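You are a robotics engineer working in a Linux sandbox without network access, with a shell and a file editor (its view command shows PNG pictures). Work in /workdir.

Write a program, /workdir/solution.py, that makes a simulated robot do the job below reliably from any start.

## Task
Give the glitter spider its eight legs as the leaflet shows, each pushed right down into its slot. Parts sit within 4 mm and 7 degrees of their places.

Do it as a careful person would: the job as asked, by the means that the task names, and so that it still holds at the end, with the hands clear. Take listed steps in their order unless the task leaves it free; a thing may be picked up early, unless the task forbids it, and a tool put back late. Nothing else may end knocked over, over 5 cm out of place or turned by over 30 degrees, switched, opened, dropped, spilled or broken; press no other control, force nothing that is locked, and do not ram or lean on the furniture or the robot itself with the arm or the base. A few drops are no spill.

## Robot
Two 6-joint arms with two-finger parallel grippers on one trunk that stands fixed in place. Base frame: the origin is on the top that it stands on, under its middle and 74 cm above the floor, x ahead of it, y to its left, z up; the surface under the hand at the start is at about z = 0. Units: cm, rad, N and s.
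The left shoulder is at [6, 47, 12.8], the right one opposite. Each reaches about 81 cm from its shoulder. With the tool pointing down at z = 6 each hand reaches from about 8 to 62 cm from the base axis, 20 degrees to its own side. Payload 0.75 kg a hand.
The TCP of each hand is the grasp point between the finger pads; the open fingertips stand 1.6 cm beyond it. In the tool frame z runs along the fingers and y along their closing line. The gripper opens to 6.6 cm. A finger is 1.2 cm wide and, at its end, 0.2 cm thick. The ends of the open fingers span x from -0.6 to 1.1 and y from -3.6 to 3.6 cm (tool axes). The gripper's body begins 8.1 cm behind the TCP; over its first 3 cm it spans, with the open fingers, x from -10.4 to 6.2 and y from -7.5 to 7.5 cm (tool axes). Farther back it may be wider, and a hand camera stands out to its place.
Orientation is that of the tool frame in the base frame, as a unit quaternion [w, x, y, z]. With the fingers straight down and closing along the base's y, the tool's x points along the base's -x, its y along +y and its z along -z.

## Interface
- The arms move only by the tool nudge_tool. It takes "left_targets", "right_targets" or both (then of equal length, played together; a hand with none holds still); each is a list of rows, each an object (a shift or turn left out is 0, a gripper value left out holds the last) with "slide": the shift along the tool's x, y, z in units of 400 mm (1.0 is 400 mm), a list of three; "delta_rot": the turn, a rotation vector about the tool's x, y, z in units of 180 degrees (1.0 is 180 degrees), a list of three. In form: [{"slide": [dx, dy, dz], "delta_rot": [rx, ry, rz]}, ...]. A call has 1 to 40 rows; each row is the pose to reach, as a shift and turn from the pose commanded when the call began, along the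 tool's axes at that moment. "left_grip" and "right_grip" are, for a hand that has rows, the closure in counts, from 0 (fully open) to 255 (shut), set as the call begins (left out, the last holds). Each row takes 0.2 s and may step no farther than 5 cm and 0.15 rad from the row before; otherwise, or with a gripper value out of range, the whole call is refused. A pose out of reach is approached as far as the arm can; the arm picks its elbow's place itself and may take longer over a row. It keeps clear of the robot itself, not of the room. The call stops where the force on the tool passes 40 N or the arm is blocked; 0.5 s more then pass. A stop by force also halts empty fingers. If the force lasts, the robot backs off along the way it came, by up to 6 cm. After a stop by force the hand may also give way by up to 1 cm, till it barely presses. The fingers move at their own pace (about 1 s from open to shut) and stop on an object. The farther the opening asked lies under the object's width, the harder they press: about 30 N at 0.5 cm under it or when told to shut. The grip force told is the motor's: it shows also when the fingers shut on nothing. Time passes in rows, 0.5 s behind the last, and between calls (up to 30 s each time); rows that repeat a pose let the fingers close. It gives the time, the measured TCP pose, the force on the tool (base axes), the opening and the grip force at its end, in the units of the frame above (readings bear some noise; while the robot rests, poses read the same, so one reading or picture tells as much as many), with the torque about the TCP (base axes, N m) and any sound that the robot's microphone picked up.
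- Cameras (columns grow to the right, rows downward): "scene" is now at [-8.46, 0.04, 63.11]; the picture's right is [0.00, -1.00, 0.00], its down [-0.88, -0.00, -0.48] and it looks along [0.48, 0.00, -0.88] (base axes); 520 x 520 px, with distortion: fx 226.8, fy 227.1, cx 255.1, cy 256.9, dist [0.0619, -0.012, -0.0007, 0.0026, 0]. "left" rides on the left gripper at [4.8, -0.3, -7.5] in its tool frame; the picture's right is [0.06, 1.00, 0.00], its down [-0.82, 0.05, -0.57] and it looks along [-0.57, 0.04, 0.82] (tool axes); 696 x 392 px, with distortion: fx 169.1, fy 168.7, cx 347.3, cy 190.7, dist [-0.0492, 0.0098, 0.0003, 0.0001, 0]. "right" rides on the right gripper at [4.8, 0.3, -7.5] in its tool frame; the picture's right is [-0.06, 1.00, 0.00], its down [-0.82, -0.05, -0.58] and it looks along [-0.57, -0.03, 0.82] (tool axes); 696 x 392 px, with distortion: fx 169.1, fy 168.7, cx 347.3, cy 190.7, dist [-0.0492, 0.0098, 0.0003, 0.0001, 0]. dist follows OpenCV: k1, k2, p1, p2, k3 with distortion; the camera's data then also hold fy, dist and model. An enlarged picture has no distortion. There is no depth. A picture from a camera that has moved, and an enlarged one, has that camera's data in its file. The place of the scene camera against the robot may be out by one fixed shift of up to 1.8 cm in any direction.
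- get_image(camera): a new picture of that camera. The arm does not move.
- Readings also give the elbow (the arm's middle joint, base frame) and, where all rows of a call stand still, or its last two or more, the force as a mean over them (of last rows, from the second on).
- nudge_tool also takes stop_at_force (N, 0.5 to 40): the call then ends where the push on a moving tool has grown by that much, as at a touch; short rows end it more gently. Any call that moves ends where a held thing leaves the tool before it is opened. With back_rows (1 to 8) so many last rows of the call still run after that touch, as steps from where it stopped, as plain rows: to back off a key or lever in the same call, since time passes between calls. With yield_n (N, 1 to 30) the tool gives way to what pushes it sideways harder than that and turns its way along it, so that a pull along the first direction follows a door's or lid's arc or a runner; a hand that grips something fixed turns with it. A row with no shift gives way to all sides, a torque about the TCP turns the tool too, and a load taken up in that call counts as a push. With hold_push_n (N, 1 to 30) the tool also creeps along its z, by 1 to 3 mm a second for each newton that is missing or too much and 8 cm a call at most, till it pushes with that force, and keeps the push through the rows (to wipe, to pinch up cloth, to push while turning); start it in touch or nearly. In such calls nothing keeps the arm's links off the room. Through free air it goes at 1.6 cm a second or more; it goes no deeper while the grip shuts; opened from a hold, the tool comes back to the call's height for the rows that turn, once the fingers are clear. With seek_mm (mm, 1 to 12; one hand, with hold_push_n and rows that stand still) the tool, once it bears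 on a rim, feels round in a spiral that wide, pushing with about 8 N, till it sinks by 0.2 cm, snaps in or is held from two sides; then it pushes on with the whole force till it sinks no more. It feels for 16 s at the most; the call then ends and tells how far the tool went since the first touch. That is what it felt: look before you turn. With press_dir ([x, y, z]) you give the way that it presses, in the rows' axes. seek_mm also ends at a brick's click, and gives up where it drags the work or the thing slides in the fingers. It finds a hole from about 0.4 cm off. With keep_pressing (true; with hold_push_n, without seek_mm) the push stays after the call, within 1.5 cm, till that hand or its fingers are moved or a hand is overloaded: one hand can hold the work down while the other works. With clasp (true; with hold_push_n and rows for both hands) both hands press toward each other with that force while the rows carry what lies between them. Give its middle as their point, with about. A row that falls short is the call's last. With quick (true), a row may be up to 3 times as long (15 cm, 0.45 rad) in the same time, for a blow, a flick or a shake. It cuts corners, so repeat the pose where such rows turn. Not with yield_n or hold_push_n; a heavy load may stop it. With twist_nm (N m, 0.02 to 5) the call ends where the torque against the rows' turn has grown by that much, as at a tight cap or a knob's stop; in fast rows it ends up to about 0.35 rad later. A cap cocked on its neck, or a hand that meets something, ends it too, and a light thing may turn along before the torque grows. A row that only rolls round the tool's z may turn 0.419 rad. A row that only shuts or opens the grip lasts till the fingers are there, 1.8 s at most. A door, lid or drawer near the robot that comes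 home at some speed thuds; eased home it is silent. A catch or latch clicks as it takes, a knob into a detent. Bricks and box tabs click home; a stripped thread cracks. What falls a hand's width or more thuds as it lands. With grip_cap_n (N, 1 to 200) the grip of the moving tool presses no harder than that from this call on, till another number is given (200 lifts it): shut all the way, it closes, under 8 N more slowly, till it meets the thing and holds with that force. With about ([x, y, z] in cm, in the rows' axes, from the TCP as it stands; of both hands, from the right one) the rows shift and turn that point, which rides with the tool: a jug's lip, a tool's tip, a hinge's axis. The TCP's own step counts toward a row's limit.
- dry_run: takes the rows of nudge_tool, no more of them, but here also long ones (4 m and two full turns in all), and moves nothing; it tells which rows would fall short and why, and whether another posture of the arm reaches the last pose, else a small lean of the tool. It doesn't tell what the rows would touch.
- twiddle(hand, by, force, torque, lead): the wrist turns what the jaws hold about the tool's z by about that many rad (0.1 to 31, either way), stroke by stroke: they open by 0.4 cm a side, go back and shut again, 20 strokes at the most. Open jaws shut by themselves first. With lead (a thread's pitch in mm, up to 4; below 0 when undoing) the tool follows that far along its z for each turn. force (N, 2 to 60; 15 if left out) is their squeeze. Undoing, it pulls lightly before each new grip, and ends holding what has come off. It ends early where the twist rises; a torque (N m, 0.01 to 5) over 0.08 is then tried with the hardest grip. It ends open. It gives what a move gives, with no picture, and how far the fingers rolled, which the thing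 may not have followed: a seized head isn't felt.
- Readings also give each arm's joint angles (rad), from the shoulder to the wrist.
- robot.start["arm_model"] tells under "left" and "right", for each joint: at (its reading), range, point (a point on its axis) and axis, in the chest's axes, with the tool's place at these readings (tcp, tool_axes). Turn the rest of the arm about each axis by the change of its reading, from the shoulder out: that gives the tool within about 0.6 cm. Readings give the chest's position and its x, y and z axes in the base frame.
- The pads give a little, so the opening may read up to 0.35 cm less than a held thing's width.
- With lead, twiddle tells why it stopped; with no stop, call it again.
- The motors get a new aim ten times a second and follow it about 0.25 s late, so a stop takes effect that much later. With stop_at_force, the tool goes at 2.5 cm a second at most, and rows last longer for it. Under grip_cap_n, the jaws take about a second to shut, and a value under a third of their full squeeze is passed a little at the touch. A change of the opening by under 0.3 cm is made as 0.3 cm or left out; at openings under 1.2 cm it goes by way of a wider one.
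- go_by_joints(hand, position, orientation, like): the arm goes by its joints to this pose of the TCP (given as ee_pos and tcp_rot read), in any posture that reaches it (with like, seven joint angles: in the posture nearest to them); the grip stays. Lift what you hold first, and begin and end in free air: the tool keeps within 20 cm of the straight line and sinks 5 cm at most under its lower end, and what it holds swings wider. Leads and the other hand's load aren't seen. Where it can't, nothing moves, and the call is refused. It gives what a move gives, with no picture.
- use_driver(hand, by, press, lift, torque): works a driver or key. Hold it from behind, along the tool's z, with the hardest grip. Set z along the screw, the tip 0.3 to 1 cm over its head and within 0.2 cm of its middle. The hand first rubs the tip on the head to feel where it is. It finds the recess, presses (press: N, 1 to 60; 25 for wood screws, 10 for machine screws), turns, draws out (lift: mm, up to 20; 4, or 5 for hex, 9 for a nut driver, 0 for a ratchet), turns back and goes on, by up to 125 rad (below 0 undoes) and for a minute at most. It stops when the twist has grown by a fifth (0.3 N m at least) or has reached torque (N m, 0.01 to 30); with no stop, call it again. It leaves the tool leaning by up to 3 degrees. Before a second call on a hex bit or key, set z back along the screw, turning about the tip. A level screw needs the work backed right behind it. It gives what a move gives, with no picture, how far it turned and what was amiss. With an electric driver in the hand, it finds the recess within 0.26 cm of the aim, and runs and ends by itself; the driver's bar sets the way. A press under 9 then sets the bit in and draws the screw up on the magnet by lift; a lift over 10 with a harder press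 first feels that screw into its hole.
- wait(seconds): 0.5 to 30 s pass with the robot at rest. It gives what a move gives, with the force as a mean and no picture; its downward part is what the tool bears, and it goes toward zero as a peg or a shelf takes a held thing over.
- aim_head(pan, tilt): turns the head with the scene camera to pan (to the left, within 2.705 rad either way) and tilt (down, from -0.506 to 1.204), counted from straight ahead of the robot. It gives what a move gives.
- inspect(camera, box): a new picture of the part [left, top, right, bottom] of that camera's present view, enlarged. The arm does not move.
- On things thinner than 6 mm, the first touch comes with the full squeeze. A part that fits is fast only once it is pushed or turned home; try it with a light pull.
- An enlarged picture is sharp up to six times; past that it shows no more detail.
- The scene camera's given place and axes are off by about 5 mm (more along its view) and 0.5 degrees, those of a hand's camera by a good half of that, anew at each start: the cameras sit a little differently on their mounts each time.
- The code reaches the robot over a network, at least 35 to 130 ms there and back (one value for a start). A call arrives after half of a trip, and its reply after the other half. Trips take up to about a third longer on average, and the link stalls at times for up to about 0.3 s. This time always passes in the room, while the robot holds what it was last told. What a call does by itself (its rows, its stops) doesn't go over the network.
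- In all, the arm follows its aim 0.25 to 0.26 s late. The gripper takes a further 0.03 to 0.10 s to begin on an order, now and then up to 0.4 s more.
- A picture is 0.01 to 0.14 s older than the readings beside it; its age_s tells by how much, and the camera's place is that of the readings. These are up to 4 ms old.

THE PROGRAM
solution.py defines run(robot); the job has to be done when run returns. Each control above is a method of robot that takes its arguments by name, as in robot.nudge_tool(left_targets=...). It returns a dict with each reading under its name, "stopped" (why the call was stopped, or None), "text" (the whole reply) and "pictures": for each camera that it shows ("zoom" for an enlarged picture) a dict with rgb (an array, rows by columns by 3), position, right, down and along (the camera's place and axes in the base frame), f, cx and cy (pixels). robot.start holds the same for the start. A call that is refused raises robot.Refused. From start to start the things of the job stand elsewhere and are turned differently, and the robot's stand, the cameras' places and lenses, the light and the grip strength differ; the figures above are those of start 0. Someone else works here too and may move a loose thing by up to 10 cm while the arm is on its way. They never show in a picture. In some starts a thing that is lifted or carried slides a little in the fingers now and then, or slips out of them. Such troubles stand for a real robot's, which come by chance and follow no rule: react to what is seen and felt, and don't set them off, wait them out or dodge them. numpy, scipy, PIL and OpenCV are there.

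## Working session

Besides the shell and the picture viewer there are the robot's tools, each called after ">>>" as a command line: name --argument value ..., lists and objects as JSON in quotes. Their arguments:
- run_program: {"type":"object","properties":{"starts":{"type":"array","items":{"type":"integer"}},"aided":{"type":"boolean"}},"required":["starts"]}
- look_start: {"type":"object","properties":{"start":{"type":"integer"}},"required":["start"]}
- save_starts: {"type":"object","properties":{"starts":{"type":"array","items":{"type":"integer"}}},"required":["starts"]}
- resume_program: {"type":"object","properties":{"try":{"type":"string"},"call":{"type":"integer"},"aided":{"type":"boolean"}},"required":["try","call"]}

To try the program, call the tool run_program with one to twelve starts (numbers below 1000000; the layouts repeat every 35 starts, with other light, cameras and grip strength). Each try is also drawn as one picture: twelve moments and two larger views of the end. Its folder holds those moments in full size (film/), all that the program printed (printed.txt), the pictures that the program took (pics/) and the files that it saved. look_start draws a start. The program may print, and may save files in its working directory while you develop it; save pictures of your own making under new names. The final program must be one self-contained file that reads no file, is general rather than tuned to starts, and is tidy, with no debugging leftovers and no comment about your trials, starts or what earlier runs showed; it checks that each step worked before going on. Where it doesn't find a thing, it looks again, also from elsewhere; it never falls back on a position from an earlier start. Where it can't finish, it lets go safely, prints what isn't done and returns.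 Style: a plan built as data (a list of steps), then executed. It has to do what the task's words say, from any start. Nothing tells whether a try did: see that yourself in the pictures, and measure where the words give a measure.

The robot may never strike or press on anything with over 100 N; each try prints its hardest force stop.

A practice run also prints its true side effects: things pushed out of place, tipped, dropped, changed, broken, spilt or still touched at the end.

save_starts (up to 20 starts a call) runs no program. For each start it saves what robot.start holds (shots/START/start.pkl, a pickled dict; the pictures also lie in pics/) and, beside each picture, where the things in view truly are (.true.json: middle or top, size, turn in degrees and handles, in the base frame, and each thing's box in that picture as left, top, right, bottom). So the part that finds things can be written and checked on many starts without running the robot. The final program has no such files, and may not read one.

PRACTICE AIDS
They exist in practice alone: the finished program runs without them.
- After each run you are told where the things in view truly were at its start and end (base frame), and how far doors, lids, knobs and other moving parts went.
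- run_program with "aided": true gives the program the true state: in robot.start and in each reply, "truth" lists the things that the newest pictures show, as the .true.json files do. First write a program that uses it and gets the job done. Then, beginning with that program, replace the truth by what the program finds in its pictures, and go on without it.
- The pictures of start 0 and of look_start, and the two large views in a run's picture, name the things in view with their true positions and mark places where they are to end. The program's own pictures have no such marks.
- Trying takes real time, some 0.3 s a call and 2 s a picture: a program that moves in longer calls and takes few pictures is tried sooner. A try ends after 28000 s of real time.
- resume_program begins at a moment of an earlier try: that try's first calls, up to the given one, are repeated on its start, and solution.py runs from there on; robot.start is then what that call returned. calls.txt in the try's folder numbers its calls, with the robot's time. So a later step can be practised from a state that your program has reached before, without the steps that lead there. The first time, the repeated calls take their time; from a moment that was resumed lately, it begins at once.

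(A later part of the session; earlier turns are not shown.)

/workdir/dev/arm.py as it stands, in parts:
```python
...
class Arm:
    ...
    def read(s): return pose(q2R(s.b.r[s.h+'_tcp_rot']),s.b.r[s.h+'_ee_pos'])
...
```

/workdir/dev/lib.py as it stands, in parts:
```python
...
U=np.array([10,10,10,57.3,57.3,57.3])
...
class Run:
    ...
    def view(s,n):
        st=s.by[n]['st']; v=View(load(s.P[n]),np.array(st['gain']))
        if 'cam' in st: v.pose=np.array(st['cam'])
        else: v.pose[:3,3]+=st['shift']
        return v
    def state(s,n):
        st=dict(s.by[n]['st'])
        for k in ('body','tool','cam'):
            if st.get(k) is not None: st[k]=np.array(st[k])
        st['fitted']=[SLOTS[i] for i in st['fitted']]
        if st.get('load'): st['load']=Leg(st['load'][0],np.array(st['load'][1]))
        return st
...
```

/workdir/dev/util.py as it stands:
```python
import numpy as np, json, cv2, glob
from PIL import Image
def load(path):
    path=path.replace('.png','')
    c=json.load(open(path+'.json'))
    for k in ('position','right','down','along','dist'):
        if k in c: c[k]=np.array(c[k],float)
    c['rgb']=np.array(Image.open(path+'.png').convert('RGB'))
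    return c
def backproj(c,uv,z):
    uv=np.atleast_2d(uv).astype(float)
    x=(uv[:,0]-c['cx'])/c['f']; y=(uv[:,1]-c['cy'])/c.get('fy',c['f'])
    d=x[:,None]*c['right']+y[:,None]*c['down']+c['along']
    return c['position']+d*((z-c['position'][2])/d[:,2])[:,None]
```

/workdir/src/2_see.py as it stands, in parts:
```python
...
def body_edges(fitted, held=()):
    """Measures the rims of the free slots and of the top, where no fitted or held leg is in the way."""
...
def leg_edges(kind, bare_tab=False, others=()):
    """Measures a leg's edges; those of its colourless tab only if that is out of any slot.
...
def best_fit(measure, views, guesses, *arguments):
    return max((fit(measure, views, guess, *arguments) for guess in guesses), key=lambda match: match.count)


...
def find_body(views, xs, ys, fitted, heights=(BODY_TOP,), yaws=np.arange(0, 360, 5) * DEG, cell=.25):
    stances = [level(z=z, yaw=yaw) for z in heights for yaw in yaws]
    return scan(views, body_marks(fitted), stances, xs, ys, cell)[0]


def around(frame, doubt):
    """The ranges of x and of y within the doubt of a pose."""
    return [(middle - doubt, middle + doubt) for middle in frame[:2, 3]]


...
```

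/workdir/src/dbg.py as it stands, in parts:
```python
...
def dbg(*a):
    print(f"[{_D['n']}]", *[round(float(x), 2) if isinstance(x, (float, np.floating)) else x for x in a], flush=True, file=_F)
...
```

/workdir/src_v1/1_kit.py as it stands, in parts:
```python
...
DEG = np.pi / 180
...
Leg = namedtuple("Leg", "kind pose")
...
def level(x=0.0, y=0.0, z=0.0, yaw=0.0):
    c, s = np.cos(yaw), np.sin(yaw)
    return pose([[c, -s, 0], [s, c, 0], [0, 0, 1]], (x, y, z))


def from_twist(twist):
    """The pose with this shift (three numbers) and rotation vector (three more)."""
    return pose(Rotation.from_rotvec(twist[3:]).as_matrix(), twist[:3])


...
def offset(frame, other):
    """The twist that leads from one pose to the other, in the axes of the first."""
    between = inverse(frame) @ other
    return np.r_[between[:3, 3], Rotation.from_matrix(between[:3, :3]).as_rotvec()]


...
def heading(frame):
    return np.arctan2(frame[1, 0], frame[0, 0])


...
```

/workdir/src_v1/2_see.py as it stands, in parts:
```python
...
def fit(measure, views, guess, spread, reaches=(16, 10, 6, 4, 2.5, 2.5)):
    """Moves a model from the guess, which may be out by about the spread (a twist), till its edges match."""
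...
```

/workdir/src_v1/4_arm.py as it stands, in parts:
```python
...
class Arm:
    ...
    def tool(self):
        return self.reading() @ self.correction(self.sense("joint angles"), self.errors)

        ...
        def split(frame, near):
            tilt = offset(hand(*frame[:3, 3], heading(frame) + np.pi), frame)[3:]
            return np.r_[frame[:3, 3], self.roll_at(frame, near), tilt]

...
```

```bash
cd /workdir && cat src/5_job.py; cat dev/lib.py
```

```text
# ---------------------------------------------------------------------------------------- the job

TRAVEL_HEIGHT = 20.5  # of the tool: a held leg's foot then passes over the legs on the boards
PARKS = [(24, 36, 27), (13, 31, 30)]
TOP_RIM = ring(BODY_RADIUS, np.arange(12) * 30 * DEG)


class Job:
    def __init__(self, robot):
        self.link = Link(robot)
        self.scene = SceneCamera(self.link)
        self.arms = {side: Arm(self.link, side) for side in SIDES}
        self.fitted, self.calibrated = [], []
        self.body, self.legs, self.table = None, [], None

    # Looking

    def park(self, arm, which=0):
        """Straight up and then aside, out of the scene camera's way."""
        x, y, z = PARKS[which]
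        target = hand(x, y * arm.sign, z, bearing_from(arm.side, np.array([x, y * arm.sign])))
        here = arm.tool()
        if here[2, 3] < TRAVEL_HEIGHT - 1.5:
            arm.move(arm.within_reach(raised(here, TRAVEL_HEIGHT - here[2, 3])))
        if np.linalg.norm(here[:3, 3] - target[:3, 3]) > 2.5:
            arm.move(target, pace=4)

    def clear_hands(self, which=0):
        for arm in self.arms.values():
            self.park(arm, which)

    def body_from_scene(self, guess):
        view = self.scene.look(place(guess, corners((0, 0, 1), (12, 12, 3))))
        yaws = heading(guess) + np.arange(-6, 6.1, 1.5) * DEG
        score, guess = find_body([view], *around(guess, 1.5), self.fitted, yaws=yaws, cell=.15)
        depth = .05 if self.scene.shift.any() else 2
        match = fit(body_edges(self.fitted, lambda frame: seated_legs(frame, self.fitted)), [view], guess,
                    (1, 1, depth, .002, .002, .03), (8, 5, 3, 2.5))
        dbg("scene body", score, match.count, match.share)  #dbg
        if score < .55 or match.count < 25:
            return None
        if not self.scene.shift.any():
            self.scene.shift[2] = BODY_TOP - match.pose[2, 3]
        return level(*match.pose[:2, 3], BODY_TOP, heading(match.pose))

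    def survey(self, wanted=None):
        """Finds the body, the legs on the boards and the free table; looks from elsewhere if something is missed."""
        for which, (pan, tilt) in enumerate([(0, 1.0), (0.15, 0.85)]):
            self.clear_hands(which)
            if which or self.scene.whole is None:
                self.scene.aim(pan, tilt)
            views = [self.scene.look(corners((27, y, 5), (24, 22, 5))) for y in (-33, 0, 33)]
            before = self.scene.shift.copy()
            score, guess = find_body(views, (4, 52), (-30, 30), self.fitted)
            body = self.body_from_scene(guess) if score > .5 else None
            if body is None:
                continue
            for view in views:
                view.pose[:3, 3] += self.scene.shift - before
            self.body, self.table = body, Table(views, body, self.fitted)
            self.legs = [leg for leg in find_legs(views, (4, 56), (-50, 50), seated_legs(body, self.fitted))
                         if np.linalg.norm(leg.pose[:2, 3] - body[:2, 3]) > 6]
            dbg_survey(self)  #dbg
            if wanted is None or any(leg.kind == wanted for leg in self.legs):
                return
        raise Setback("the body is not to be seen" if body is None else f"no {wanted} leg is to be seen")

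    def sight_body(self, arm, doubt, tilt=0.02):
        """Finds the body anew with a hand's camera, within the doubt of where it was."""
        view = arm.look(place(self.body, TOP_RIM * (1.05 + doubt / BODY_RADIUS)))
        guess = self.body
        if doubt >= 1:
            heights = guess[2, 3] + np.linspace(-10, 10, 1 + 2 * int(tilt * 20)) * tilt * (tilt > .05)
            yaws = heading(guess) + np.arange(-5, 5.1) * doubt * DEG
            guess = find_body([view], *around(guess, doubt), self.fitted, heights, yaws, .15)[1]
        held, loose = arm.held(), max(doubt, .2)
        match = fit(body_edges(self.fitted, lambda frame: seated_legs(frame, self.fitted) + held), [view], guess,
                    (loose, loose, max(loose / 3, 15 * tilt), tilt, tilt, .05 * loose))
        dbg("sight body", doubt, match.count, match.share, offset(self.body, match.pose) * U)  #dbg
        if match.count < 40 or match.share < .4:
            raise Setback(f"the {arm.side} hand does not see the body where it was")
        self.body = match.pose
        return view

    def sight_leg(self, arm, leg, doubt):
        """Finds a standing leg anew with a hand's camera."""
        view = arm.look(place(leg.pose, np.r_[corners((0, 0, 0), 1.2 + doubt), corners(
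            upright(SPINE[leg.kind])[2], .8 + doubt / 2)]))
        guess = level(*leg.pose[:3, 3], heading(leg.pose))
        if doubt >= 1:
            stances = [level(z=guess[2, 3], yaw=heading(guess) + turn) for turn in np.arange(-12, 12.1, 1.5) * DEG]
            guess = scan([view], leg_marks(leg.kind), stances, *around(guess, doubt), .12)[0][1]
        match = fit(leg_edges(leg.kind), [view], guess, (1, .5, .05, .003, .002, .05), (24, 16, 10, 6, 4, 2.5))
        dbg("sight leg", doubt, match.count, match.share, offset(leg.pose, match.pose) * U)  #dbg
        if match.count < 30 or match.share < .45:
            raise Setback(f"the {arm.side} hand does not see the {leg.kind} leg where it was")
        return Leg(leg.kind, match.pose)

    def sight_load(self, arm):
        """Measures how the leg lies in the fingers."""
        leg, measure = arm.held()[0], leg_edges(arm.load.kind, bare_tab=True)
        swung = [arm.tool() @ from_twist((0, 0, 0, 0, pitch * DEG, 0)) @ arm.load.pose for pitch in (0, 15, 30, -15)]
        views = [arm.look(np.concatenate([place(frame, upright(OUTLINE[leg.kind], y))
                                          for frame in swung for y in (-1, 1)]))]
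        for guess in swung:
            rough = fit(measure, views, guess, (.5, .3, .5, .05, .1, .05), (24, 16, 10, 6, 4, 2.5))
            if rough.share > .55:
                break
        views.append(arm.look(place(rough.pose, corners((0, 0, -.5), (1.8, 1.2, 2.0)))))
        match = fit(measure, views, rough.pose, (.5, .3, .5, .05, .07, .05), (24, 16, 10, 6, 4, 2.5, 2.5))
        dbg("sight load", rough.share, match.count, match.share, offset(leg.pose, match.pose) * U, offset(inverse(LEG_HOLD), inverse(arm.tool()) @ match.pose) * U)  #dbg
        if match.count < 50 or match.share < .4:
            raise Setback(f"the {arm.side} hand does not see the leg in its fingers")
        arm.load = Leg(leg.kind, inverse(arm.tool()) @ match.pose)

    # Getting ready

    def calibrate(self, arm, rolls=(0, 80, 150, -70)):
        """Learns an arm's errors by looking at the slots with the hand turned several ways."""
        before, sightings = self.body, []
        middle = before[:2, 3]
        for roll in rolls:
            yaw = bearing_from(arm.side, middle) + roll * DEG * arm.sign
            arm.move(arm.within_reach(hand(*(middle + 2 * np.array([np.cos(yaw), np.sin(yaw)])), 17, yaw)))
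            if not sightings:
                self.sight_body(arm, 4, tilt=.15)
            view = self.sight_body(arm, 1.5 if sightings else .3, tilt=.1)
            sightings.append((arm.reading(), arm.sense("joint angles"), inverse(view.pose) @ self.body))
            self.body, misfit = arm.learn(sightings, before)
        dbg("calibrated", arm.side, misfit, arm.errors[:6] / DEG, arm.errors[6:9], offset(before, self.body) * U)  #dbg
        self.park(arm)
        after = self.body_from_scene(before)
        if after is None or np.abs(offset(before, after)[:2]).max() > .3 or misfit > 2.5:
            raise Setback("the body did not lie still while the arm looked at it")
        self.scene.shift[:2] += (self.body[:2, 3] - before[:2, 3]) / (1 + len(self.calibrated))

    def get_to_know(self, side):
        self.make_room()
        self.calibrate(self.arms[side])
        self.calibrated.append(side)

    def holds_on_body(self, spots):
        """Ways (side, hold in the body frame, width) for a free hand to slide the body between these spots."""
        holds = [(seat(slot) @ LEG_HOLD, LEG_THICKNESS) for slot in self.fitted]
        if not holds:
            holds = [(hand(HEAD[0], 0, -.3, yaw), 2 * HEAD_RADIUS) for yaw in (0, np.pi)]
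        ways = []
        for (hold, width), arm in itertools.product(holds, self.arms.values()):
            xy, yaw = carried(spots, hold[:2, 3]), spots[:, 2] + heading(hold) + np.pi
            roll = np.abs(np.unwrap(wrap(yaw - bearing_from(arm.side, xy)))).max()
            margin = arm_margin(arm.side, xy, yaw).min()
            if not arm.load and margin > -3 and roll < EASY_ROLL:
                ways.append((min(margin, 6) - roll + (arm.side in self.calibrated), arm, hold, width))
        return max(ways, key=lambda way: way[0])[1:] if ways else None

    def make_room(self, wanted=None):
        """Looks, and slides the body till both arms reach its slots and the legs have room."""
        for _ in range(3):
            self.survey(wanted)
            here = spot_of(self.body)
            legs = self.legs + [leg for arm in self.arms.values() for leg in arm.held()]
            now = ease(here[None], self.table, [slot for slot in SLOTS if slot not in self.fitted], legs)[0]
            dbg("ease", now)  #dbg
            if now > (0.3 if self.calibrated else 1.2):
                return
            for spot in itertools.islice(better_spots(here, self.table, self.fitted, legs), 200):
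                way = self.holds_on_body(np.linspace(here, spot, 8))
                if way:
                    self.slide_body(*way, level(spot[0], spot[1], BODY_TOP, spot[2]))
                    break
            else:
                return
        self.survey(wanted)

    def slide_body(self, arm, hold, width, target):
        dbg("slide", arm.side, width, spot_of(self.body) * [1, 1, 57.3], spot_of(target) * [1, 1, 57.3])  #dbg
        if not arm.errors.any():
            before, shift = self.body, self.scene.shift.copy()
            self.calibrate(arm, rolls=(0, 70, -70))
            target = level(*(self.scene.shift - shift)) @ target
        arm.grip(min(6.6, width + 2.2) if width > 1 else 1.9)
        arm.move(arm.within_reach(raised(self.body @ hold, TRAVEL_HEIGHT - BODY_TOP - hold[2, 3])))
        arm.move(arm.within_reach(raised(self.body @ hold, 9)))
        self.sight_body(arm, 2)
        self.body = level(*self.body[:2, 3], self.body[2, 3], heading(self.body))
        arm.move(raised(self.body @ hold, 5))
        arm.settle(raised(self.body @ hold, 5), .2)
        arm.move(self.body @ hold, pace=.6, stop_at_force=15)
        arm.settle(self.body @ hold, .2)
        held = arm.grip(0)
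        dbg("held", held)  #dbg
        if abs(held - width + .1) > .4:
            raise Setback("the fingers missed the body")
        end = raised(target, self.body[2, 3] - BODY_TOP) @ hold
        arm.move(raised(end, .2 if width > 1 else 0), pace=.8)
        arm.move(end)
        self.let_go(arm, min(6.6, width + 2.2) if width > 1 else 1.8)

    # Handling a leg

    def let_go(self, arm, width):
        arm.load = None
        arm.grip(width)
        here = arm.tool()
        for height in (1, 2.5, 6):
            arm.move(raised(here, height), pace=height / 3)

    def pick(self, arm, leg):
        arm.grip(2.8)
        arm.move(raised(leg.pose @ LEG_HOLD, TRAVEL_HEIGHT - leg.pose[2, 3] - LEG_HOLD[2, 3]))
        for height, doubt in ((8.5, 2.5), (4, .5), (1, .3)):
            arm.move(raised(leg.pose @ LEG_HOLD, height), pace=1.5, stop_at_force=20)
            leg = self.sight_leg(arm, leg, doubt)
        arm.move(leg.pose @ LEG_HOLD, pace=.5)
        arm.settle(leg.pose @ LEG_HOLD, .15)
        dbg("at leg", offset(leg.pose @ LEG_HOLD, arm.tool()) * U)  #dbg
        width = arm.grip(0)
        if abs(width - LEG_THICKNESS + .1) > .25:
            raise Setback(f"the fingers closed to {width:.2f} cm, not on the leg")
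        here = arm.tool()
        arm.load = Leg(leg.kind, inverse(here) @ leg.pose)
        for height in (1, 2, 3):
            arm.move(raised(here, height), pace=.35)
        arm.move(raised(here, TRAVEL_HEIGHT - here[2, 3]))
        self.sight_load(arm)

    def tool_over(self, arm, slot, height):
        return self.body @ seat(slot) @ level(z=height) @ inverse(arm.load.pose)

    def miss(self, arm, slot):
        """The twist from the slot's seat to the held leg, with the shift taken at the tip of its tab."""
        tip = level(z=-TAB_DEPTH)
        return offset(self.body @ seat(slot) @ tip, arm.held()[0].pose @ tip)

    def steer(self, arm, slot, down, aim=(0, 0), lean=True):
        """Takes back most of the sideways miss, and the lean, while going down by this much."""
        miss, axes = self.miss(arm, slot), (self.body @ seat(slot))[:3, :3]
        way = axes @ np.r_[.7 * (aim - miss[:2]), -down]
        turn = axes @ (-miss[3:] * lean)
        arm.shift(way + np.cross(turn, arm.tool()[:3, 3] - place(arm.held()[0].pose, (0, 0, -TAB_DEPTH))), turn)

    def line_up(self, arm, slot):
        """Brings the tab to just over its slot."""
        for height, doubt in ((14, 3), (7, 1)):
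            arm.move(arm.within_reach(self.tool_over(arm, slot, height)))
            self.sight_body(arm, doubt)
        self.sight_load(arm)
        arm.move(self.tool_over(arm, slot, 4.5), pace=1)
        self.steer(arm, slot, .8)
        self.sight_body(arm, .2, tilt=.01)
        for _ in range(8):
            miss = self.miss(arm, slot)
            dbg("  hover", miss * U)  #dbg
            if miss[2] < TAB_DEPTH + .65 and np.abs(miss[:2]).max() < .12:
                break
            self.steer(arm, slot, np.clip(miss[2] - TAB_DEPTH - .45, 0, .5), lean=np.abs(miss[3:]).max() > DEG)

    def enter(self, arm, slot, rest):
        """Taps with the tab till it is in the mouth of its slot."""
        taps = 0
        for _ in range(24):
            miss, push = self.miss(arm, slot), arm.sense("wrist_force")[2] - rest
            dbg("  enter", miss * U, push)  #dbg
            if miss[2] < TAB_DEPTH - .5:
                return True
            taps += push > 6
            aim = .03 * taps * np.array([np.cos(2.4 * taps), np.sin(2.4 * taps)])
            self.steer(arm, slot, -push / 12 if push > 6 else .35, aim, lean=False)
        return False

    def push_home(self, arm, slot, rest):
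        """Goes down till the leg bears, then takes the push off again; tells whether the leg got to the bottom."""
        for _ in range(14):
            arm.shift([0, 0, -.6])
            height, push = self.miss(arm, slot)[2], arm.sense("wrist_force")[2] - rest
            dbg("  down", self.miss(arm, slot) * U, arm.sense("wrist_force"))  #dbg
            if push > (16 if height < .35 else 26):
                break
        for _ in range(6):
            push = arm.sense("wrist_force")[2] - rest
            if push < 3:
                break
            arm.shift([0, 0, min(push / 16, 1.2)])
            dbg("  up", self.miss(arm, slot) * U, arm.sense("wrist_force"))  #dbg
        return height < .6

    def sight_seat(self, view, slot):
        """Measures a leg in its slot: the Fit, and whether it sits right down and straight."""
        home = self.body @ seat(slot)
        others = seated_legs(self.body, [other for other in self.fitted if other != slot])
        match = fit(leg_edges(slot.kind, others=others), [view], home, (.01, .01, .5, .01, .01, .05))
        miss = offset(home, match.pose)
        dbg("seat", slot.name, match.count, match.share, miss * U)  #dbg
        return match, match.share > .4 and abs(miss[2]) < .3 and np.linalg.norm(miss[3:]) < 6 * DEG

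    def add_leg(self, slot):
        if slot in self.fitted:
            return
        self.make_room(slot.kind)
        here = spot_of(self.body)[None]
        empty = [other for other in SLOTS if other.kind == slot.kind and other not in self.fitted]
        arm = next((arm for arm in self.arms.values() if arm.load), None)
        if arm is None:
            side = share_out(here, empty, self.legs)[1][0][empty.index(slot)]
            legs = [leg for leg in self.legs if leg.kind == slot.kind]
            leg = next((leg for leg in legs if nearer_side(leg.pose) == side), legs[0])
            arm = self.arms[nearer_side(leg.pose)]
            self.pick(arm, leg)
        for _ in range(3):
            self.line_up(arm, slot)
            rest = arm.sense("wrist_force")[2]
            if self.enter(arm, slot, rest) and self.push_home(arm, slot, rest):
                break
            arm.move(raised(arm.tool(), 3), pace=.5)
        else:
            raise Setback("the tab does not go into its slot")
        self.let_go(arm, 1.8)
        self.fitted.append(slot)
        self.sight_body(arm, 1)
        leg = seated_legs(self.body, [slot])[0]
        view = arm.look(place(leg.pose, np.r_[upright(OUTLINE[leg.kind], -1), upright(OUTLINE[leg.kind], 1)]))
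        self.sight_seat(view, slot)

    def check(self):
        self.survey()
        view = self.scene.look(place(self.body, corners((0, 0, 2), (13, 13, 4))))
        for slot in self.fitted:
            self.sight_seat(view, slot)

    def draw_back(self):
        for arm in self.arms.values():
            if arm.load and arm.sense("width") < .4:
                arm.load = None
            if not arm.load and arm.tool()[2, 3] < 12 and arm.sense("gripper_force") > 5:
                self.let_go(arm, min(6.6, arm.sense("width") + 1.1))


PLAN = [("get_to_know", "left"), ("get_to_know", "right")] + [("add_leg", slot) for slot in SLOTS] + [("check",)]


def run(robot):
    job = Job(robot)
    _D['job'] = job  #dbg
    for index, (step, *arguments) in enumerate(PLAN):
        dbg("==", step, *arguments)  #dbg
        for attempt in range(3):
            try:
                if attempt:
                    job.draw_back()
                getattr(job, step)(*arguments)
                break
            except Setback as setback:
                print(f"{step}: {str(setback)[:60]}")
                dbg("SETBACK", setback)  #dbg
        else:
            print("Not done:", step, *arguments)
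import glob,time,sys,json
from util import load
from PIL import Image
for f in sorted(glob.glob('/workdir/src/[0-9]_*.py')): exec(compile(open(f).read(),f,'exec'))
np.set_printoptions(precision=2,suppress=True,linewidth=170)
U=np.array([10,10,10,57.3,57.3,57.3])
def truth(s):
    th=json.load(open(glob.glob(f'/workdir/shots/{s%35}/pics/*scene*.true.json')[0]))['things']
    b=[t for t in th if 'body' in t['name']][0]; a=(b['yaw']-90)*DEG
    MB=level(*(np.array(b['centre'][:2])+2.15*np.array([np.cos(a),np.sin(a)])),3,a); legs=[]
    for t in th:
        if 'leg' in t['name']:
            y=t['yaw']*DEG; legs.append(Leg(t['name'].split()[0],level(*t['centre'][:2],4.2,y)@level(-(t['size'][0]/2-.98))))
    return MB,legs
def draw(v,measure,M,L=3,s=1,im=None):
    if im is None: im=cv2.resize(np.clip(v.rgb,0,255).astype(np.uint8),None,fx=s,fy=s,interpolation=cv2.INTER_CUBIC)
    e=measure(v,M,L)
    if e is not None:
        for a,b,o in zip(v.pixels(place(M,e.points)),e.pixels,e.found):
            cv2.circle(im,tuple(np.int32((a+.5)*s-.5)),1,(0,255,0) if o and np.linalg.norm(a-b)<.9 else (255,255,0) if o else (255,0,0),-1)
    return im
def tile(ims,out='/tmp/m.png',cols=2,scale=1):
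    ims=[cv2.resize(np.clip(i,0,255).astype(np.uint8),None,fx=scale,fy=scale,interpolation=cv2.INTER_AREA) for i in ims]
    h=max(i.shape[0] for i in ims); w=max(i.shape[1] for i in ims); M=np.zeros((h*((len(ims)+cols-1)//cols),w*cols,3),np.uint8)
    for k,i in enumerate(ims): M[k//cols*h:k//cols*h+i.shape[0],k%cols*w:k%cols*w+i.shape[1]]=i if i.ndim==3 else i[...,None]
    Image.fromarray(M).save(out)
def pics_of(d):
    L=[json.loads(l) for l in open(d+'/log.jsonl')]; fs=sorted(glob.glob(d+'/pics/*.png'),key=lambda f:int(f.split('/')[-1].split('_')[0]))[3:]
    ns=[l['n'] for l in L if l['name'] in ('inspect','get_image')]
    return L,dict(zip(ns,fs))

class Run:
    def __init__(s,d):
        s.d=d if d.startswith('/') else glob.glob(f'/workdir/runs/{d}')[0]; s.L,s.P=pics_of(s.d); s.by={l['n']:l for l in s.L}
    def view(s,n):
        st=s.by[n]['st']; v=View(load(s.P[n]),np.array(st['gain']))
        if 'cam' in st: v.pose=np.array(st['cam'])
        else: v.pose[:3,3]+=st['shift']
        return v
    def state(s,n):
        st=dict(s.by[n]['st'])
        for k in ('body','tool','cam'):
            if st.get(k) is not None: st[k]=np.array(st[k])
        st['fitted']=[SLOTS[i] for i in st['fitted']]
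        if st.get('load'): st['load']=Leg(st['load'][0],np.array(st['load'][1]))
        return st
    def truth(s,n): return s.by[n]['truth']
```

```bash
cd /workdir && ls runs | tr '\n' ' '; echo; cat dev/c5.py; echo -----; cat dev/c1.py; echo -----; cat dev/c2.py; echo ----; cat dev/b4.py; diff <(sed -n '/^def body_edges/,/^def leg_contour/p' src_v1/2_see.py) <(sed -n '/^def body_edges/,/^def leg_contour/p' src/2_see.py); nproc
```

```text
002_start1 004_start0 005_start0 006_start0 006_start13 007_start0 008_start13 009_start0 010_start35 010_start36 010_start37 011_start38 011_start42 011_start44 011_start49 011_start51 011_start53 011_start56 011_start59 011_start60 011_start61 011_start65 011_start69 012_start36 013_start36 014_start1 014_start2 014_start3 014_start4 014_start5 014_start6 015_start5 016_start5 
from lib import *
import re
for s in (1,2,3,4,5,6):
    R=Run(f'014_start{s}'); out=[]
    for line in open(R.d+'/dbg.txt'):
        m=re.match(r'\[(\d+)\] sight body (\S+) (\d+) (\S+) \[(.*)\]',line)
        if not m: continue
        n,doubt,c0,s0=int(m[1]),float(m[2]),int(m[3]),float(m[4]); o0=np.array(m[5].split(),float)
        if doubt in (4,1.5,.3) or (s==4 and n>45) or (s==2 and n>240): continue
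        st=R.state(n); v=R.view(n); held=[Leg(st['load'].kind,st['tool']@st['load'].pose)] if st.get('load') else []
        g=st['body']; gs=[g]; t=time.time(); sc=0
        if doubt>=1:
            yaws = heading(g) + np.arange(-5, 5.1) * doubt * DEG
            sc,h=find_body([v], *around(g, doubt), st['fitted'], (g[2,3],), yaws, .15); gs.append(h)
        loose=max(doubt,.2); tilt=.02 if doubt>=1 else .01
        fs=[fit(body_edges(st['fitted'],held),[v],x,(loose, loose, .15, tilt, tilt, .05 * loose)) for x in gs]
        f=max(fs,key=lambda f:f.count); o=offset(g,f.pose)*U
        if s0<.6 or f.share<.7 or np.abs(o-o0).max()>.6 or fs[-1].count<.8*f.count: print(s,n,doubt,len(st['fitted']),f'old {c0} {s0} new',[x.count for x in fs],f'{f.share:.2f} sc {sc:.2f}',np.round(o,1),np.round(o0,1) if s0>.6 else '')
        out.append(f.share)
    print(s,len(out),np.round(np.percentile(out,[0,10,50]),2))
-----
from lib import *
CEN={'long':np.array([5.29,0,2.82]),'short':np.array([4.1,0,1.71])}
def load_pairs(R):
    out=[]
    for n in sorted(R.P):
        if n+1 in R.P and R.by[n]['st'] and R.by[n]['st'].get('load') and R.by[n+1]['st'].get('load') and (n+2 not in R.P): out.append(n)
    return out
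def true_centre(R,n):
    st=R.state(n); want=place(st['tool']@inverse(LEG_HOLD),CEN[st['load'].kind])
    ts=[np.array(t['centre']) for t in R.truth(n) if st['load'].kind in t['name']]
    if not ts: return np.zeros(3)*np.nan
    c=min(ts,key=lambda c:np.linalg.norm(c-want))
    return place(inverse(st['tool']@inverse(LEG_HOLD)),c)-CEN[st['load'].kind]
if __name__=='__main__':
  for s in (1,2,3,5,6):
    R=Run(f'014_start{s}')
    print(s,' '.join(f"{n}{R.state(n)['load'].kind[0]}{R.by[n]['args']['camera'][0].upper()}{np.round(true_centre(R,n)*10).astype(int)}".replace('  ',' ') for n in load_pairs(R)))
-----
from lib import *
from c1 import CEN
import re
def true_legs(R,n):
    out=[]
    for t in R.truth(n):
        if 'leg' in t['name']:
            k=t['name'].split()[0]; c=np.array(t['centre']); y=t['yaw']*DEG
            if abs(c[2]-CEN[k][2]-4.2)<.15: out.append(Leg(k,level(c[0],c[1],4.2,y)@level(-CEN[k][0])))
    return out
if __name__=='__main__':
  for s in (1,2,3,5,6):
    R=Run(f'014_start{s}')
    for line in open(R.d+'/dbg.txt'):
        m=re.match(r'\[(\d+)\] sight leg 2.5',line)
        if not m: continue
        n=int(m[1]); st=R.state(n); v=R.view(n); side=R.by[n]['args']['camera']
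        q=np.array(R.by[n-1]['r'][side+'_joint angles'])
        guess=raised(st['tool'],-8.5)@inverse(LEG_HOLD)
        res=[]
        for L in sorted(true_legs(R,n),key=lambda L:np.linalg.norm(L.pose[:2,3]-guess[:2,3]))[:3]:
            if np.linalg.norm(L.pose[:2,3]-guess[:2,3])>7.5: continue
            stances = [level(z=4.2, yaw=heading(L.pose) + turn) for turn in np.arange(-12, 12.1, 1.5) * DEG]
            sc,g=scan([v], leg_marks(L.kind), stances, *around(L.pose, 2.5), .12)[0]
            f=fit(leg_edges(L.kind), [v], g, (1, .5, .1, .05, .004, .05), (16, 10, 6, 4, 2.5,2.5))
            o=offset(L.pose,f.pose)*U
            res.append(f"{f.share:.2f} x{o[0]:5.1f} y{o[1]:5.1f} roll{o[3]:5.1f} yaw{o[5]:5.1f}")
        print(s,n,side[0],f"q6 {q[6]/DEG:5.0f} q4 {q[4]/DEG:4.1f} |",' | '.join(res))
----
from lib import *
for d in sorted(glob.glob('/workdir/runs/01[01]_start*')):
    s=int(d.split('start')[1]); MB,legs=truth(s); z=sorted(glob.glob(d+'/pics/*_zoom.png')); t=time.time()
    gain=View(load(sorted(glob.glob(d+'/pics/*_scene.png'))[1])).white_balance(); vs=[View(load(f),gain) for f in z[:3]]
    r=scan(vs,body_marks([]),[level(z=3,yaw=a) for a in np.arange(0,360,6)*DEG],(4,52),(-30,30),.25,2)
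    best=max((fit(body_edges([],lambda M:[]),[View(load(f),gain)],r[0][1],(2,2,2,.002,.002,.2)) for f in z[4:7]),key=lambda F:F.count)
    sh=MB[:3,3]-best.pose[:3,3]
    for v in vs: v.pose[:3,3]+=sh
    SH.clear(); f=find_legs(vs,(4,56),(-50,50),[])
    e=np.array([min((offset(l.pose,F.pose) for l in legs if l.kind==F.kind),key=lambda o:np.linalg.norm(o)) for F in f])
    print(s,len(f),np.array(SH),np.abs(e).max(0)[[0,1,5]]*[1,1,57],round(time.time()-t,1))
1,2c1,2
< def body_edges(fitted, legs):
<     """Measures the rims of the free slots and of the top, where none of these legs is in the way."""
---
> def body_edges(fitted, held=()):
>     """Measures the rims of the free slots and of the top, where no fitted or held leg is in the way."""
10a11
>     on_rim = np.arange(len(points) + len(bearings)) >= len(points)
13,14c14
<     darker = np.cross([0, 0, 1], tangents)
<     darker[-len(bearings):] *= -1
---
>     inward = np.cross([0, 0, 1], tangents)
19c19
<             keep &= in_sight(view, place(frame, points + aside * darker), legs(frame))
---
>             keep &= in_sight(view, place(frame, points + aside * inward), seated_legs(frame, fitted) + list(held))
22c22
<         pixels, normals, steps, colours = cross_sections(view, frame, points[keep], tangents[keep], darker[keep],
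---
>         pixels, normals, steps, colours = cross_sections(view, frame, points[keep], tangents[keep], inward[keep],
24c24
<         grey = colours.mean(2)
---
>         grey = np.log(colours.mean(2) + 30)
26,27c26,28
<         shift, _, strength = peaks(steps[2:-2], contrast, contrast)
<         return Edges(points[keep], pixels + shift[:, None] * normals, normals, strength > 8)
---
>         contrast = np.where(on_rim[keep, None], np.abs(contrast), contrast)
>         shift, _, strength = peaks(steps[2:-2], contrast, contrast * np.exp(-.5 * (steps[2:-2] / reach) ** 2))
>         return Edges(points[keep], pixels + shift[:, None] * normals, normals, strength > .045)
2
```

```bash
cd /workdir && python3 - <<'E'
s=open('src/2_see.py').read()
s=s.replace('grey = np.log(colours.mean(2) + 30)','grey = colours.mean(2)').replace('strength > .045)','strength > 7)')
open('src/2_see.py','w').write(s)
E
cd dev && cat > c6.py <<'E'
from lib import *
import re
for s in (1,2,3,4,5,6):
    R=Run(f'014_start{s}'); out=[]; D=[]
    for line in open(R.d+'/dbg.txt'):
        m=re.match(r'\[(\d+)\] sight body (\S+) (\d+) (\S+) \[(.*)\]',line)
        if not m: continue
        n,doubt,c0,s0=int(m[1]),float(m[2]),int(m[3]),float(m[4]); o0=np.array(m[5].split(),float)
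        if doubt in (4,1.5,.3) or (s==4 and n>45) or (s==2 and n>240): continue
        st=R.state(n); v=R.view(n); held=[Leg(st['load'].kind,st['tool']@st['load'].pose)] if st.get('load') else []
        g=st['body']; gs=[g]; sc=0
        if doubt>=1:
            yaws = heading(g) + np.arange(-5, 5.1) * doubt * DEG
            sc,h=find_body([v], *around(g, doubt), st['fitted'], (g[2,3],), yaws, .15); gs.append(h)
        loose=max(doubt,.2); tilt=.02 if doubt>=1 else .01
        f=best_fit(body_edges(st['fitted'],held),[v],gs,(loose, loose, .15, tilt, tilt, .05 * loose)); o=offset(g,f.pose)*U
        out.append((f.share,s0,f.count))
        if s0>.6: D.append(o-o0)
    out=np.array(out); D=np.array(D)
    print(s,len(out),'share',np.round(np.percentile(out[:,0],[0,10,50]),2),'old',np.round(np.percentile(out[:,1],[0,10,50]),2),'mincount',out[:,2].min(),'rms',np.round(np.sqrt((D**2).mean(0)),2))
E
time python3 c6.py
```

```text
1 35 share [0.79 0.86 0.92] old [0.03 0.12 0.81] mincount 70.0 rms [0.06 0.04 0.58 0.79 0.5  0.05]
2 12 share [0.84 0.86 0.94] old [0.79 0.81 0.89] mincount 173.0 rms [0.09 0.03 0.57 0.53 0.68 0.03]
3 37 share [0.83 0.89 0.96] old [0.03 0.12 0.85] mincount 64.0 rms [0.08 0.08 0.62 0.69 0.55 0.14]
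4 3 share [0.08 0.24 0.88] old [0.04 0.05 0.07] mincount 26.0 rms nan
5 20 share [0.07 0.88 0.95] old [0.05 0.76 0.92] mincount 9.0 rms [0.03 0.03 0.28 0.36 0.4  0.03]
6 30 share [0.15 0.82 0.89] old [0.04 0.62 0.8 ] mincount 19.0 rms [0.05 0.04 0.38 0.35 0.48 0.04]/workdir/dev/c6.py:20: RuntimeWarning: Mean of empty slice.
  print(s,len(out),'share',np.round(np.percentile(out[:,0],[0,10,50]),2),'old',np.round(np.percentile(out[:,1],[0,10,50]),2),'mincount',out[:,2].min(),'rms',np.round(np.sqrt((D**2).mean(0)),2))
numpy/_core/_methods.py:144: RuntimeWarning: invalid value encountered in scalar divide
  ret = ret.dtype.type(ret / rcount)

real	0m16.502s
user	0m16.225s
sys	0m0.395s
```

```bash
cd /workdir/dev && cat c4.py && time python3 c4.py | head -40
```

```text
from lib import *
def surf(kind):
    o=OUTLINE[kind]; p=along(np.r_[o,o[:1]],400); p=p[p[:,1]>0]
    return np.r_[upright(p,-.4),upright(p,.4)]
def clear(tool,w,pts):
    q=place(inverse(tool),pts); d=1.6-q[:,2]; dd=np.clip(d,0,6.5)
    g=np.max([(np.abs(q[:,1])-(w/2+.15+.44*dd))*.915,(q[:,0]-(.6+.45*dd))*.91,(-.5-.27*dd-q[:,0])*.965,-d],0)
    # gripper body / rail
    b=np.max([np.abs(q[:,1])-7.7,np.abs(q[:,0]+.3)-3.5,q[:,2]+7.3],0)
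    c=np.max([np.abs(q[:,1])-2.5,np.abs(q[:,0]-6.5)-3.5,q[:,2]+6.8],0)
    return np.min([g.min(),b.min(),c.min()])
def hold(x,z,lean): return level(x,0,z)@from_twist((0,0,0,0,lean*DEG,0))@hand(0,0,1.6,0)
if __name__=='__main__':
  for kind,slots in (('short',[2,4]),('long',[6])):
    print(kind)
    sp=along(SPINE[kind][:3],60)
    for s in (6,12,16,20,24,28,32,36,42):
        x,z=sp[s]; row=[]
        for lean in (-20,-10,0,15,30,45):
            cs=[]
            for i in slots:
                pts=np.concatenate([place(inverse(seat(SLOTS[i]))@seat(o),surf(o.kind)) for o in SLOTS[:i+2] if o!=SLOTS[i]])
                cs.append(clear(hold(x,z,lean),.8,pts))
            row.append('/'.join(f'{c:5.2f}' for c in cs))
        print(f'tip {x:4.2f} {z:4.2f}',' | '.join(row))
short
tip 0.25 1.09 -0.31/-0.17 | -0.54/-0.11 | -0.58/-0.13 | -0.54/-0.09 | -0.38/ 0.03 | -0.10/ 0.26
tip 0.49 1.73 -0.25/ 0.14 | -0.31/ 0.12 | -0.32/ 0.13 | -0.26/ 0.19 | -0.11/ 0.31 |  0.14/ 0.48
tip 0.66 2.15 -0.11/ 0.28 | -0.15/ 0.28 | -0.15/ 0.30 | -0.08/ 0.37 |  0.07/ 0.49 |  0.31/ 0.65
tip 0.82 2.58  0.03/ 0.42 |  0.01/ 0.44 |  0.02/ 0.47 |  0.10/ 0.55 |  0.25/ 0.67 |  0.47/ 0.76
tip 0.99 3.00  0.16/ 0.56 |  0.17/ 0.59 |  0.19/ 0.64 |  0.28/ 0.74 |  0.43/ 0.80 |  0.63/ 0.84
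tip 1.15 3.43  0.30/ 0.70 |  0.32/ 0.75 |  0.36/ 0.77 |  0.47/ 0.82 |  0.61/ 0.88 |  0.79/ 0.91
tip 1.44 3.75  0.39/ 0.78 |  0.43/ 0.86 |  0.50/ 0.86 |  0.62/ 0.90 |  0.79/ 0.94 |  0.88/ 0.98
tip 1.82 4.01  0.43/ 0.83 |  0.51/ 0.94 |  0.60/ 1.00 |  0.76/ 0.94 |  0.88/ 1.02 |  0.94/ 1.08
tip 2.38 4.40  0.50/ 0.99 |  0.62/ 1.13 |  0.79/ 1.21 |  1.00/ 1.16 |  1.21/ 1.17 |  1.14/ 1.29
long
tip 0.29 1.34 -2.09 | -0.47 | -0.08 | -0.04 |  0.07 |  0.26
tip 0.57 2.23 -1.46 |  0.17 |  0.28 |  0.33 |  0.44 |  0.58
tip 0.76 2.82 -0.97 |  0.49 |  0.52 |  0.58 |  0.68 |  0.73
tip 0.95 3.41 -0.54 |  0.70 |  0.73 |  0.77 |  0.81 |  0.83
tip 1.14 4.00 -0.09 |  0.79 |  0.83 |  0.87 |  0.91 |  0.93
tip 1.33 4.59  0.39 |  0.89 |  0.93 |  0.97 |  1.02 |  1.07
tip 1.71 5.05  0.75 |  0.99 |  1.02 |  1.15 |  1.21 |  1.24
tip 2.20 5.45  1.11 |  1.17 |  1.18 |  1.32 |  1.40 |  1.44
tip 2.92 6.03  1.48 |  1.44 |  1.40 |  1.57 |  1.69 |  1.74
real	0m0.603s
user	0m0.678s
sys	0m0.078s
```

```bash
cd /workdir && ls runs/010_start35/pics | head -40 | tr '\n' ' '
```

```text
000_left.json 000_left.png 000_right.json 000_right.png 000_scene.json 000_scene.png 005_scene.json 005_scene.png 006_zoom.json 006_zoom.png 007_zoom.json 007_zoom.png 008_zoom.json 008_zoom.png 009_zoom.json 009_zoom.png 010_zoom.json 010_zoom.png 011_zoom.json 011_zoom.png 012_zoom.json 012_zoom.png 014_zoom.json 014_zoom.png 017_zoom.json 017_zoom.png 
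```

View /workdir/runs/010_start35/pics/009_zoom.png

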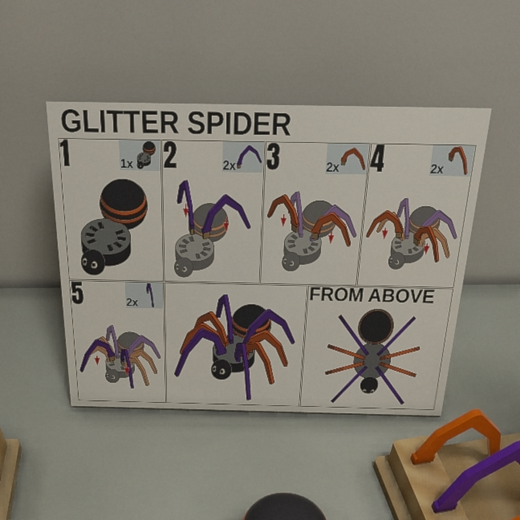

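```bash
cd /workdir/dev && cat > c7.py <<'E'
from lib import *
from c1 import load_pairs
def slips(tool,load):
    return [tool@from_twist((0,0,1.2+slide,0,p*DEG,0))@level(z=-1.2)@load for p in range(-10,71,10) for slide in (0,.7,1.4)]
for s in (1,2,3,5,6):
    R=Run(f'014_start{s}'); first=None; rows=[]
    for line in open(R.d+'/dbg.txt'):
        if 'at leg' in line: first=None
        if 'sight load' not in line: continue
        n=int(line[1:line.index(']')])-1; st=R.state(n)
        if first is None: first=st['load']
        vs=[R.view(n),R.view(n+1)]; m=leg_edges(first.kind,True); g=st['tool']@first.pose; t=time.time()
        a=fit(m,vs[:1],g,(.1,.1,.1,.02,.02,.02),(8,5,3,2.5))
        b=best_fit(m,vs[:1],slips(st['tool'],first.pose),(.4,.1,.4,.02,.1,.02),(12,8,5,3,2.5))
        c=fit(m,vs,a.pose,(.1,.1,.1,.02,.02,.02),(8,5,3,2.5))
        rows.append(np.r_[a.share,a.count,b.share,b.count,c.share,offset(g,b.pose)[[0,2,4]]*U[[0,2,4]],offset(g,c.pose)*U])
        if a.share<.65 or np.abs(rows[-1][5:8]).max()>4: print(' ',s,n,first.kind[0],np.round(rows[-1],2)[:8],round(time.time()-t,1))
    rows=np.array(rows); print(s,len(rows),'min',rows.min(0)[:5],'mean',np.round(rows.mean(0)[8:],1),'sd',np.round(rows.std(0)[8:],1))
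E
time python3 c7.py
```

```text
  1 103 l [  0.64 115.     0.79 139.     0.7    0.82   5.29   3.12] 0.6
  1 450 l [  0.57  95.     0.8  140.     0.6   -7.18   1.54   3.5 ] 0.6
  1 456 l [  0.56 104.     0.86 149.     0.63  -6.49  -0.13   0.67] 0.6
1 14 min [  0.56  95.     0.79 118.     0.6 ] mean [-0.9  0.2  0.2  0.2  0.3  0.3] sd [2.  0.4 1.1 0.5 1.1 0.7]
  2 97 l [  0.77  89.     0.68 115.     0.69  -7.61   3.74   8.29] 0.6
  2 246 s [  0.16  19.     0.35  55.     0.18   2.7  -15.03 -11.98] 0.5
  2 304 s [  0.43  24.     0.44  31.     0.49 -10.22  18.28  70.84] 0.5
2 8 min [ 0.16 19.    0.35 31.    0.18] mean [ 0.1 -0.7  1.1  0.3  1.1 -0.5] sd [0.4 1.2 0.8 0.7 0.8 0.5]
  3 246 s [  0.79 119.     0.93 140.     0.74   1.82   1.91   4.88] 0.6
  3 273 s [  0.9   97.     0.97 146.     0.75  -0.31   1.85  11.48] 0.6
  3 367 s [  0.83  85.     0.7  106.     0.74  -1.61   5.46  12.42] 0.6
  3 415 l [  0.87 119.     0.66 122.     0.79  -4.41  24.29  26.38] 0.6
  3 431 l [  0.8   93.     0.86 119.     0.84  -1.41   1.41   6.32] 0.6
3 15 min [  0.79  85.     0.66 106.     0.74] mean [-0.2  0.   0.6  0.1  2.3 -0.4] sd [0.8 0.9 1.1 0.4 1.9 0.4]
  5 200 s [  0.92  89.     0.83 124.     0.87  -1.35   1.94   5.42] 0.5
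  5 206 s [  0.91  95.     0.84 125.     0.82  -1.11   1.05   4.16] 0.6
  5 287 s [ 0.76 91.    0.83 86.    0.71 -1.23  1.85  4.11] 0.5
  5 318 s [  0.73  76.     0.91 106.     0.59  -2.44   4.3   12.8 ] 0.5
5 9 min [ 0.73 76.    0.81 86.    0.59] mean [-1.  -0.5  0.1  0.3  1.5 -0.1] sd [1.4 0.7 0.4 0.3 2.  0.5]
  6 278 s [  0.66  77.     0.84 117.     0.51   0.33  12.01  20.13] 0.6
  6 423 s [ 0.78 80.    0.67 95.    0.68  4.07 28.88 33.42] 0.5
6 13 min [ 0.66 73.    0.67 90.    0.51] mean [-0.4 -0.   0.1 -0.3  1.2 -0.2] sd [0.6 0.4 1.2 0.2 1.1 0.3]
real	0m36.624s
user	0m36.282s
sys	0m0.173s
```

```bash
cd /workdir/dev && python3 c1.py | head -3; grep -n -B12 -A8 "^\[451\] sight load" ../runs/014_start1/dbg.txt | cut -c1-170; grep -n "sight load" ../runs/013_start36/dbg.txt ../runs/013_start36/printed.txt | cut -c1-220
```

```text
1 103lL[10 -3 0] 109lL[-3 3 0] 154lR[-5 -3 0] 160lR[-6 5 -2] 210sR[-8 -4 3] 217sR[-5 -7 0] 266sL[ 4 -2 0] 272sL[4 4 1] 314sR[-5 -2 2] 351sR[ 2 7 -1] 400lR[-7 -2 3] 406lR[ 4 -3 1] 450lL[ 1 -2 -1] 456lL[ 0 -3 0]
2 91lL[ 1 -5 2] 97lL[ 3 -3 1] 139lR[ 7 11 -2] 145lR[-13 -8 -1] 191sL[-1 -4 2] 197sL[ 3 -2 0] 246sL[-10 -3 34] 304sL[-36  0 44]
3 85lR[ 2 -2 -1] 91lR[3 0 1] 141lL[ 1 3 -1] 147lL[ 0 -2 -3] 192sL[2 3 0] 198sL[1 3 0] 246sR[ 5 -1 -4] 273sR[ 3 -2 -8] 317sL[1 4 3] 323sL[-2 3 2] 367sR[ 2 0 -1] 373sR[ 0 -1 -2] 415lL[5 4 0] 431lL[-1 3 -5] 474lR[ 0 -1 -1]
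247-[423]   down [-0.5 -2.8  1.4  0.1 -0.1 -0.2] [-1.8 -6.6 15.9]
248-[424]   up [-0.4 -2.5  1.5  0.3 -0.2 -0.2] [-0.6 -4.3  1.7]
249-[429] sight body 1 19 0.17 [ 2.9  5.4  3.8 -0.3 -0.7 -0.5]
250-[429] SETBACK the right hand does not see the body where it was
251-[429] == add_leg Slot(name='front right', bearing=-0.6981317007977318, kind='long')
252-[435] scene body 0.76 106 0.88
253-[435] survey [ 21.8   1.3 121.7] true [21.9  1.8] 122 shift [ 0.1  0.2 -0. ] l(42,27,95) s(23,26,95) t=781
254-[435] ease 2.86
255-[439] sight leg 2.5 89 0.53 [-3.6  5.7 -0.1  1.4 -0.1  1.8]
256-[441] sight leg 0.5 63 0.47 [ 6.3  0.5 -0.3  0.3  0.1 -0.4]
257-[443] sight leg 0.3 81 0.55 [-1.5 -0.7  0.9 -0.2 -0.  -0.2]
258-[444] at leg [ 0.6 -0.1 -0.9 -0.2  0.1  0.3]
259:[451] sight load 0.69 146 0.66 [-6.4 -0.2  1.1  1.1 -2.   1. ] [-6.3  0.4  0.7  1.  -2.   1.4]
260-[453] sight body 3 86 0.72 [ 2.9  3.5 -0.4  0.1  0.1 -0.1]
261-[455] sight body 1 65 0.69 [-0.7 -0.2  0.9  0.3 -0.1  0.2]
262-[457] sight load 0.81 141 0.74 [-0.6 -0.4  1.7 -0.8  3.1 -1.2] [-7.  -0.1  2.4  0.2  1.1  0.2]
263-[460] sight body 0.2 54 0.6 [-0.4 -0.4  0.4  0.1  0.   0. ]
264-[460]   hover [-0.   1.  35.   0.2 -0.3  0.3]
265-[461]   hover [-0.5  0.7 30.4 -0.  -0.3  0.3]
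266-[462]   hover [ 0.5  1.3 24.8  0.1 -0.5  0.2]
267-[463]   hover [ 0.7  1.4 24.3  0.2 -0.5  0.2]
../runs/013_start36/dbg.txt:49:[104] sight load 181 0.68 [-0.  -0.8  1.   0.2 -0.9  0.8] [-0.1 -0.2  2.2  0.3 -0.9  0.9]
../runs/013_start36/dbg.txt:52:[110] sight load 168 0.67 [-0.8  0.1 -0.8 -0.2  3.7 -0.5] [-0.9 -0.1  1.4  0.1  2.8  0.4]
../runs/013_start36/dbg.txt:69:[133] sight load 193 0.73 [-0.1  0.1  0.4  0.3 -0.7 -0.2] [-1.  -0.   1.8  0.4  2.1  0.2]
../runs/013_start36/dbg.txt:101:[183] sight load 183 0.66 [ 0.   0.9 -0.4 -0.4 -0.  -0.6] [-1.4  0.1  1.8 -0.2  0.  -0.5]
../runs/013_start36/dbg.txt:104:[189] sight load 173 0.68 [-0.1  0.  -0.9  0.3  0.7  0.3] [-1.5  0.1  0.9  0.1  0.7 -0.2]
../runs/013_start36/dbg.txt:136:[239] sight load 106 0.65 [-16.4   1.2  -4.2  -0.2  25.   -0.5] [-16.2   0.2  -5.4  -0.3  24.7  -0.7]
../runs/013_start36/dbg.txt:139:[246] sight load 195 0.92 [ 0.  -0.2  3.  -0.3  3.7  0.2] [-14.9   0.1  -2.6  -0.5  28.4  -0.5]
```

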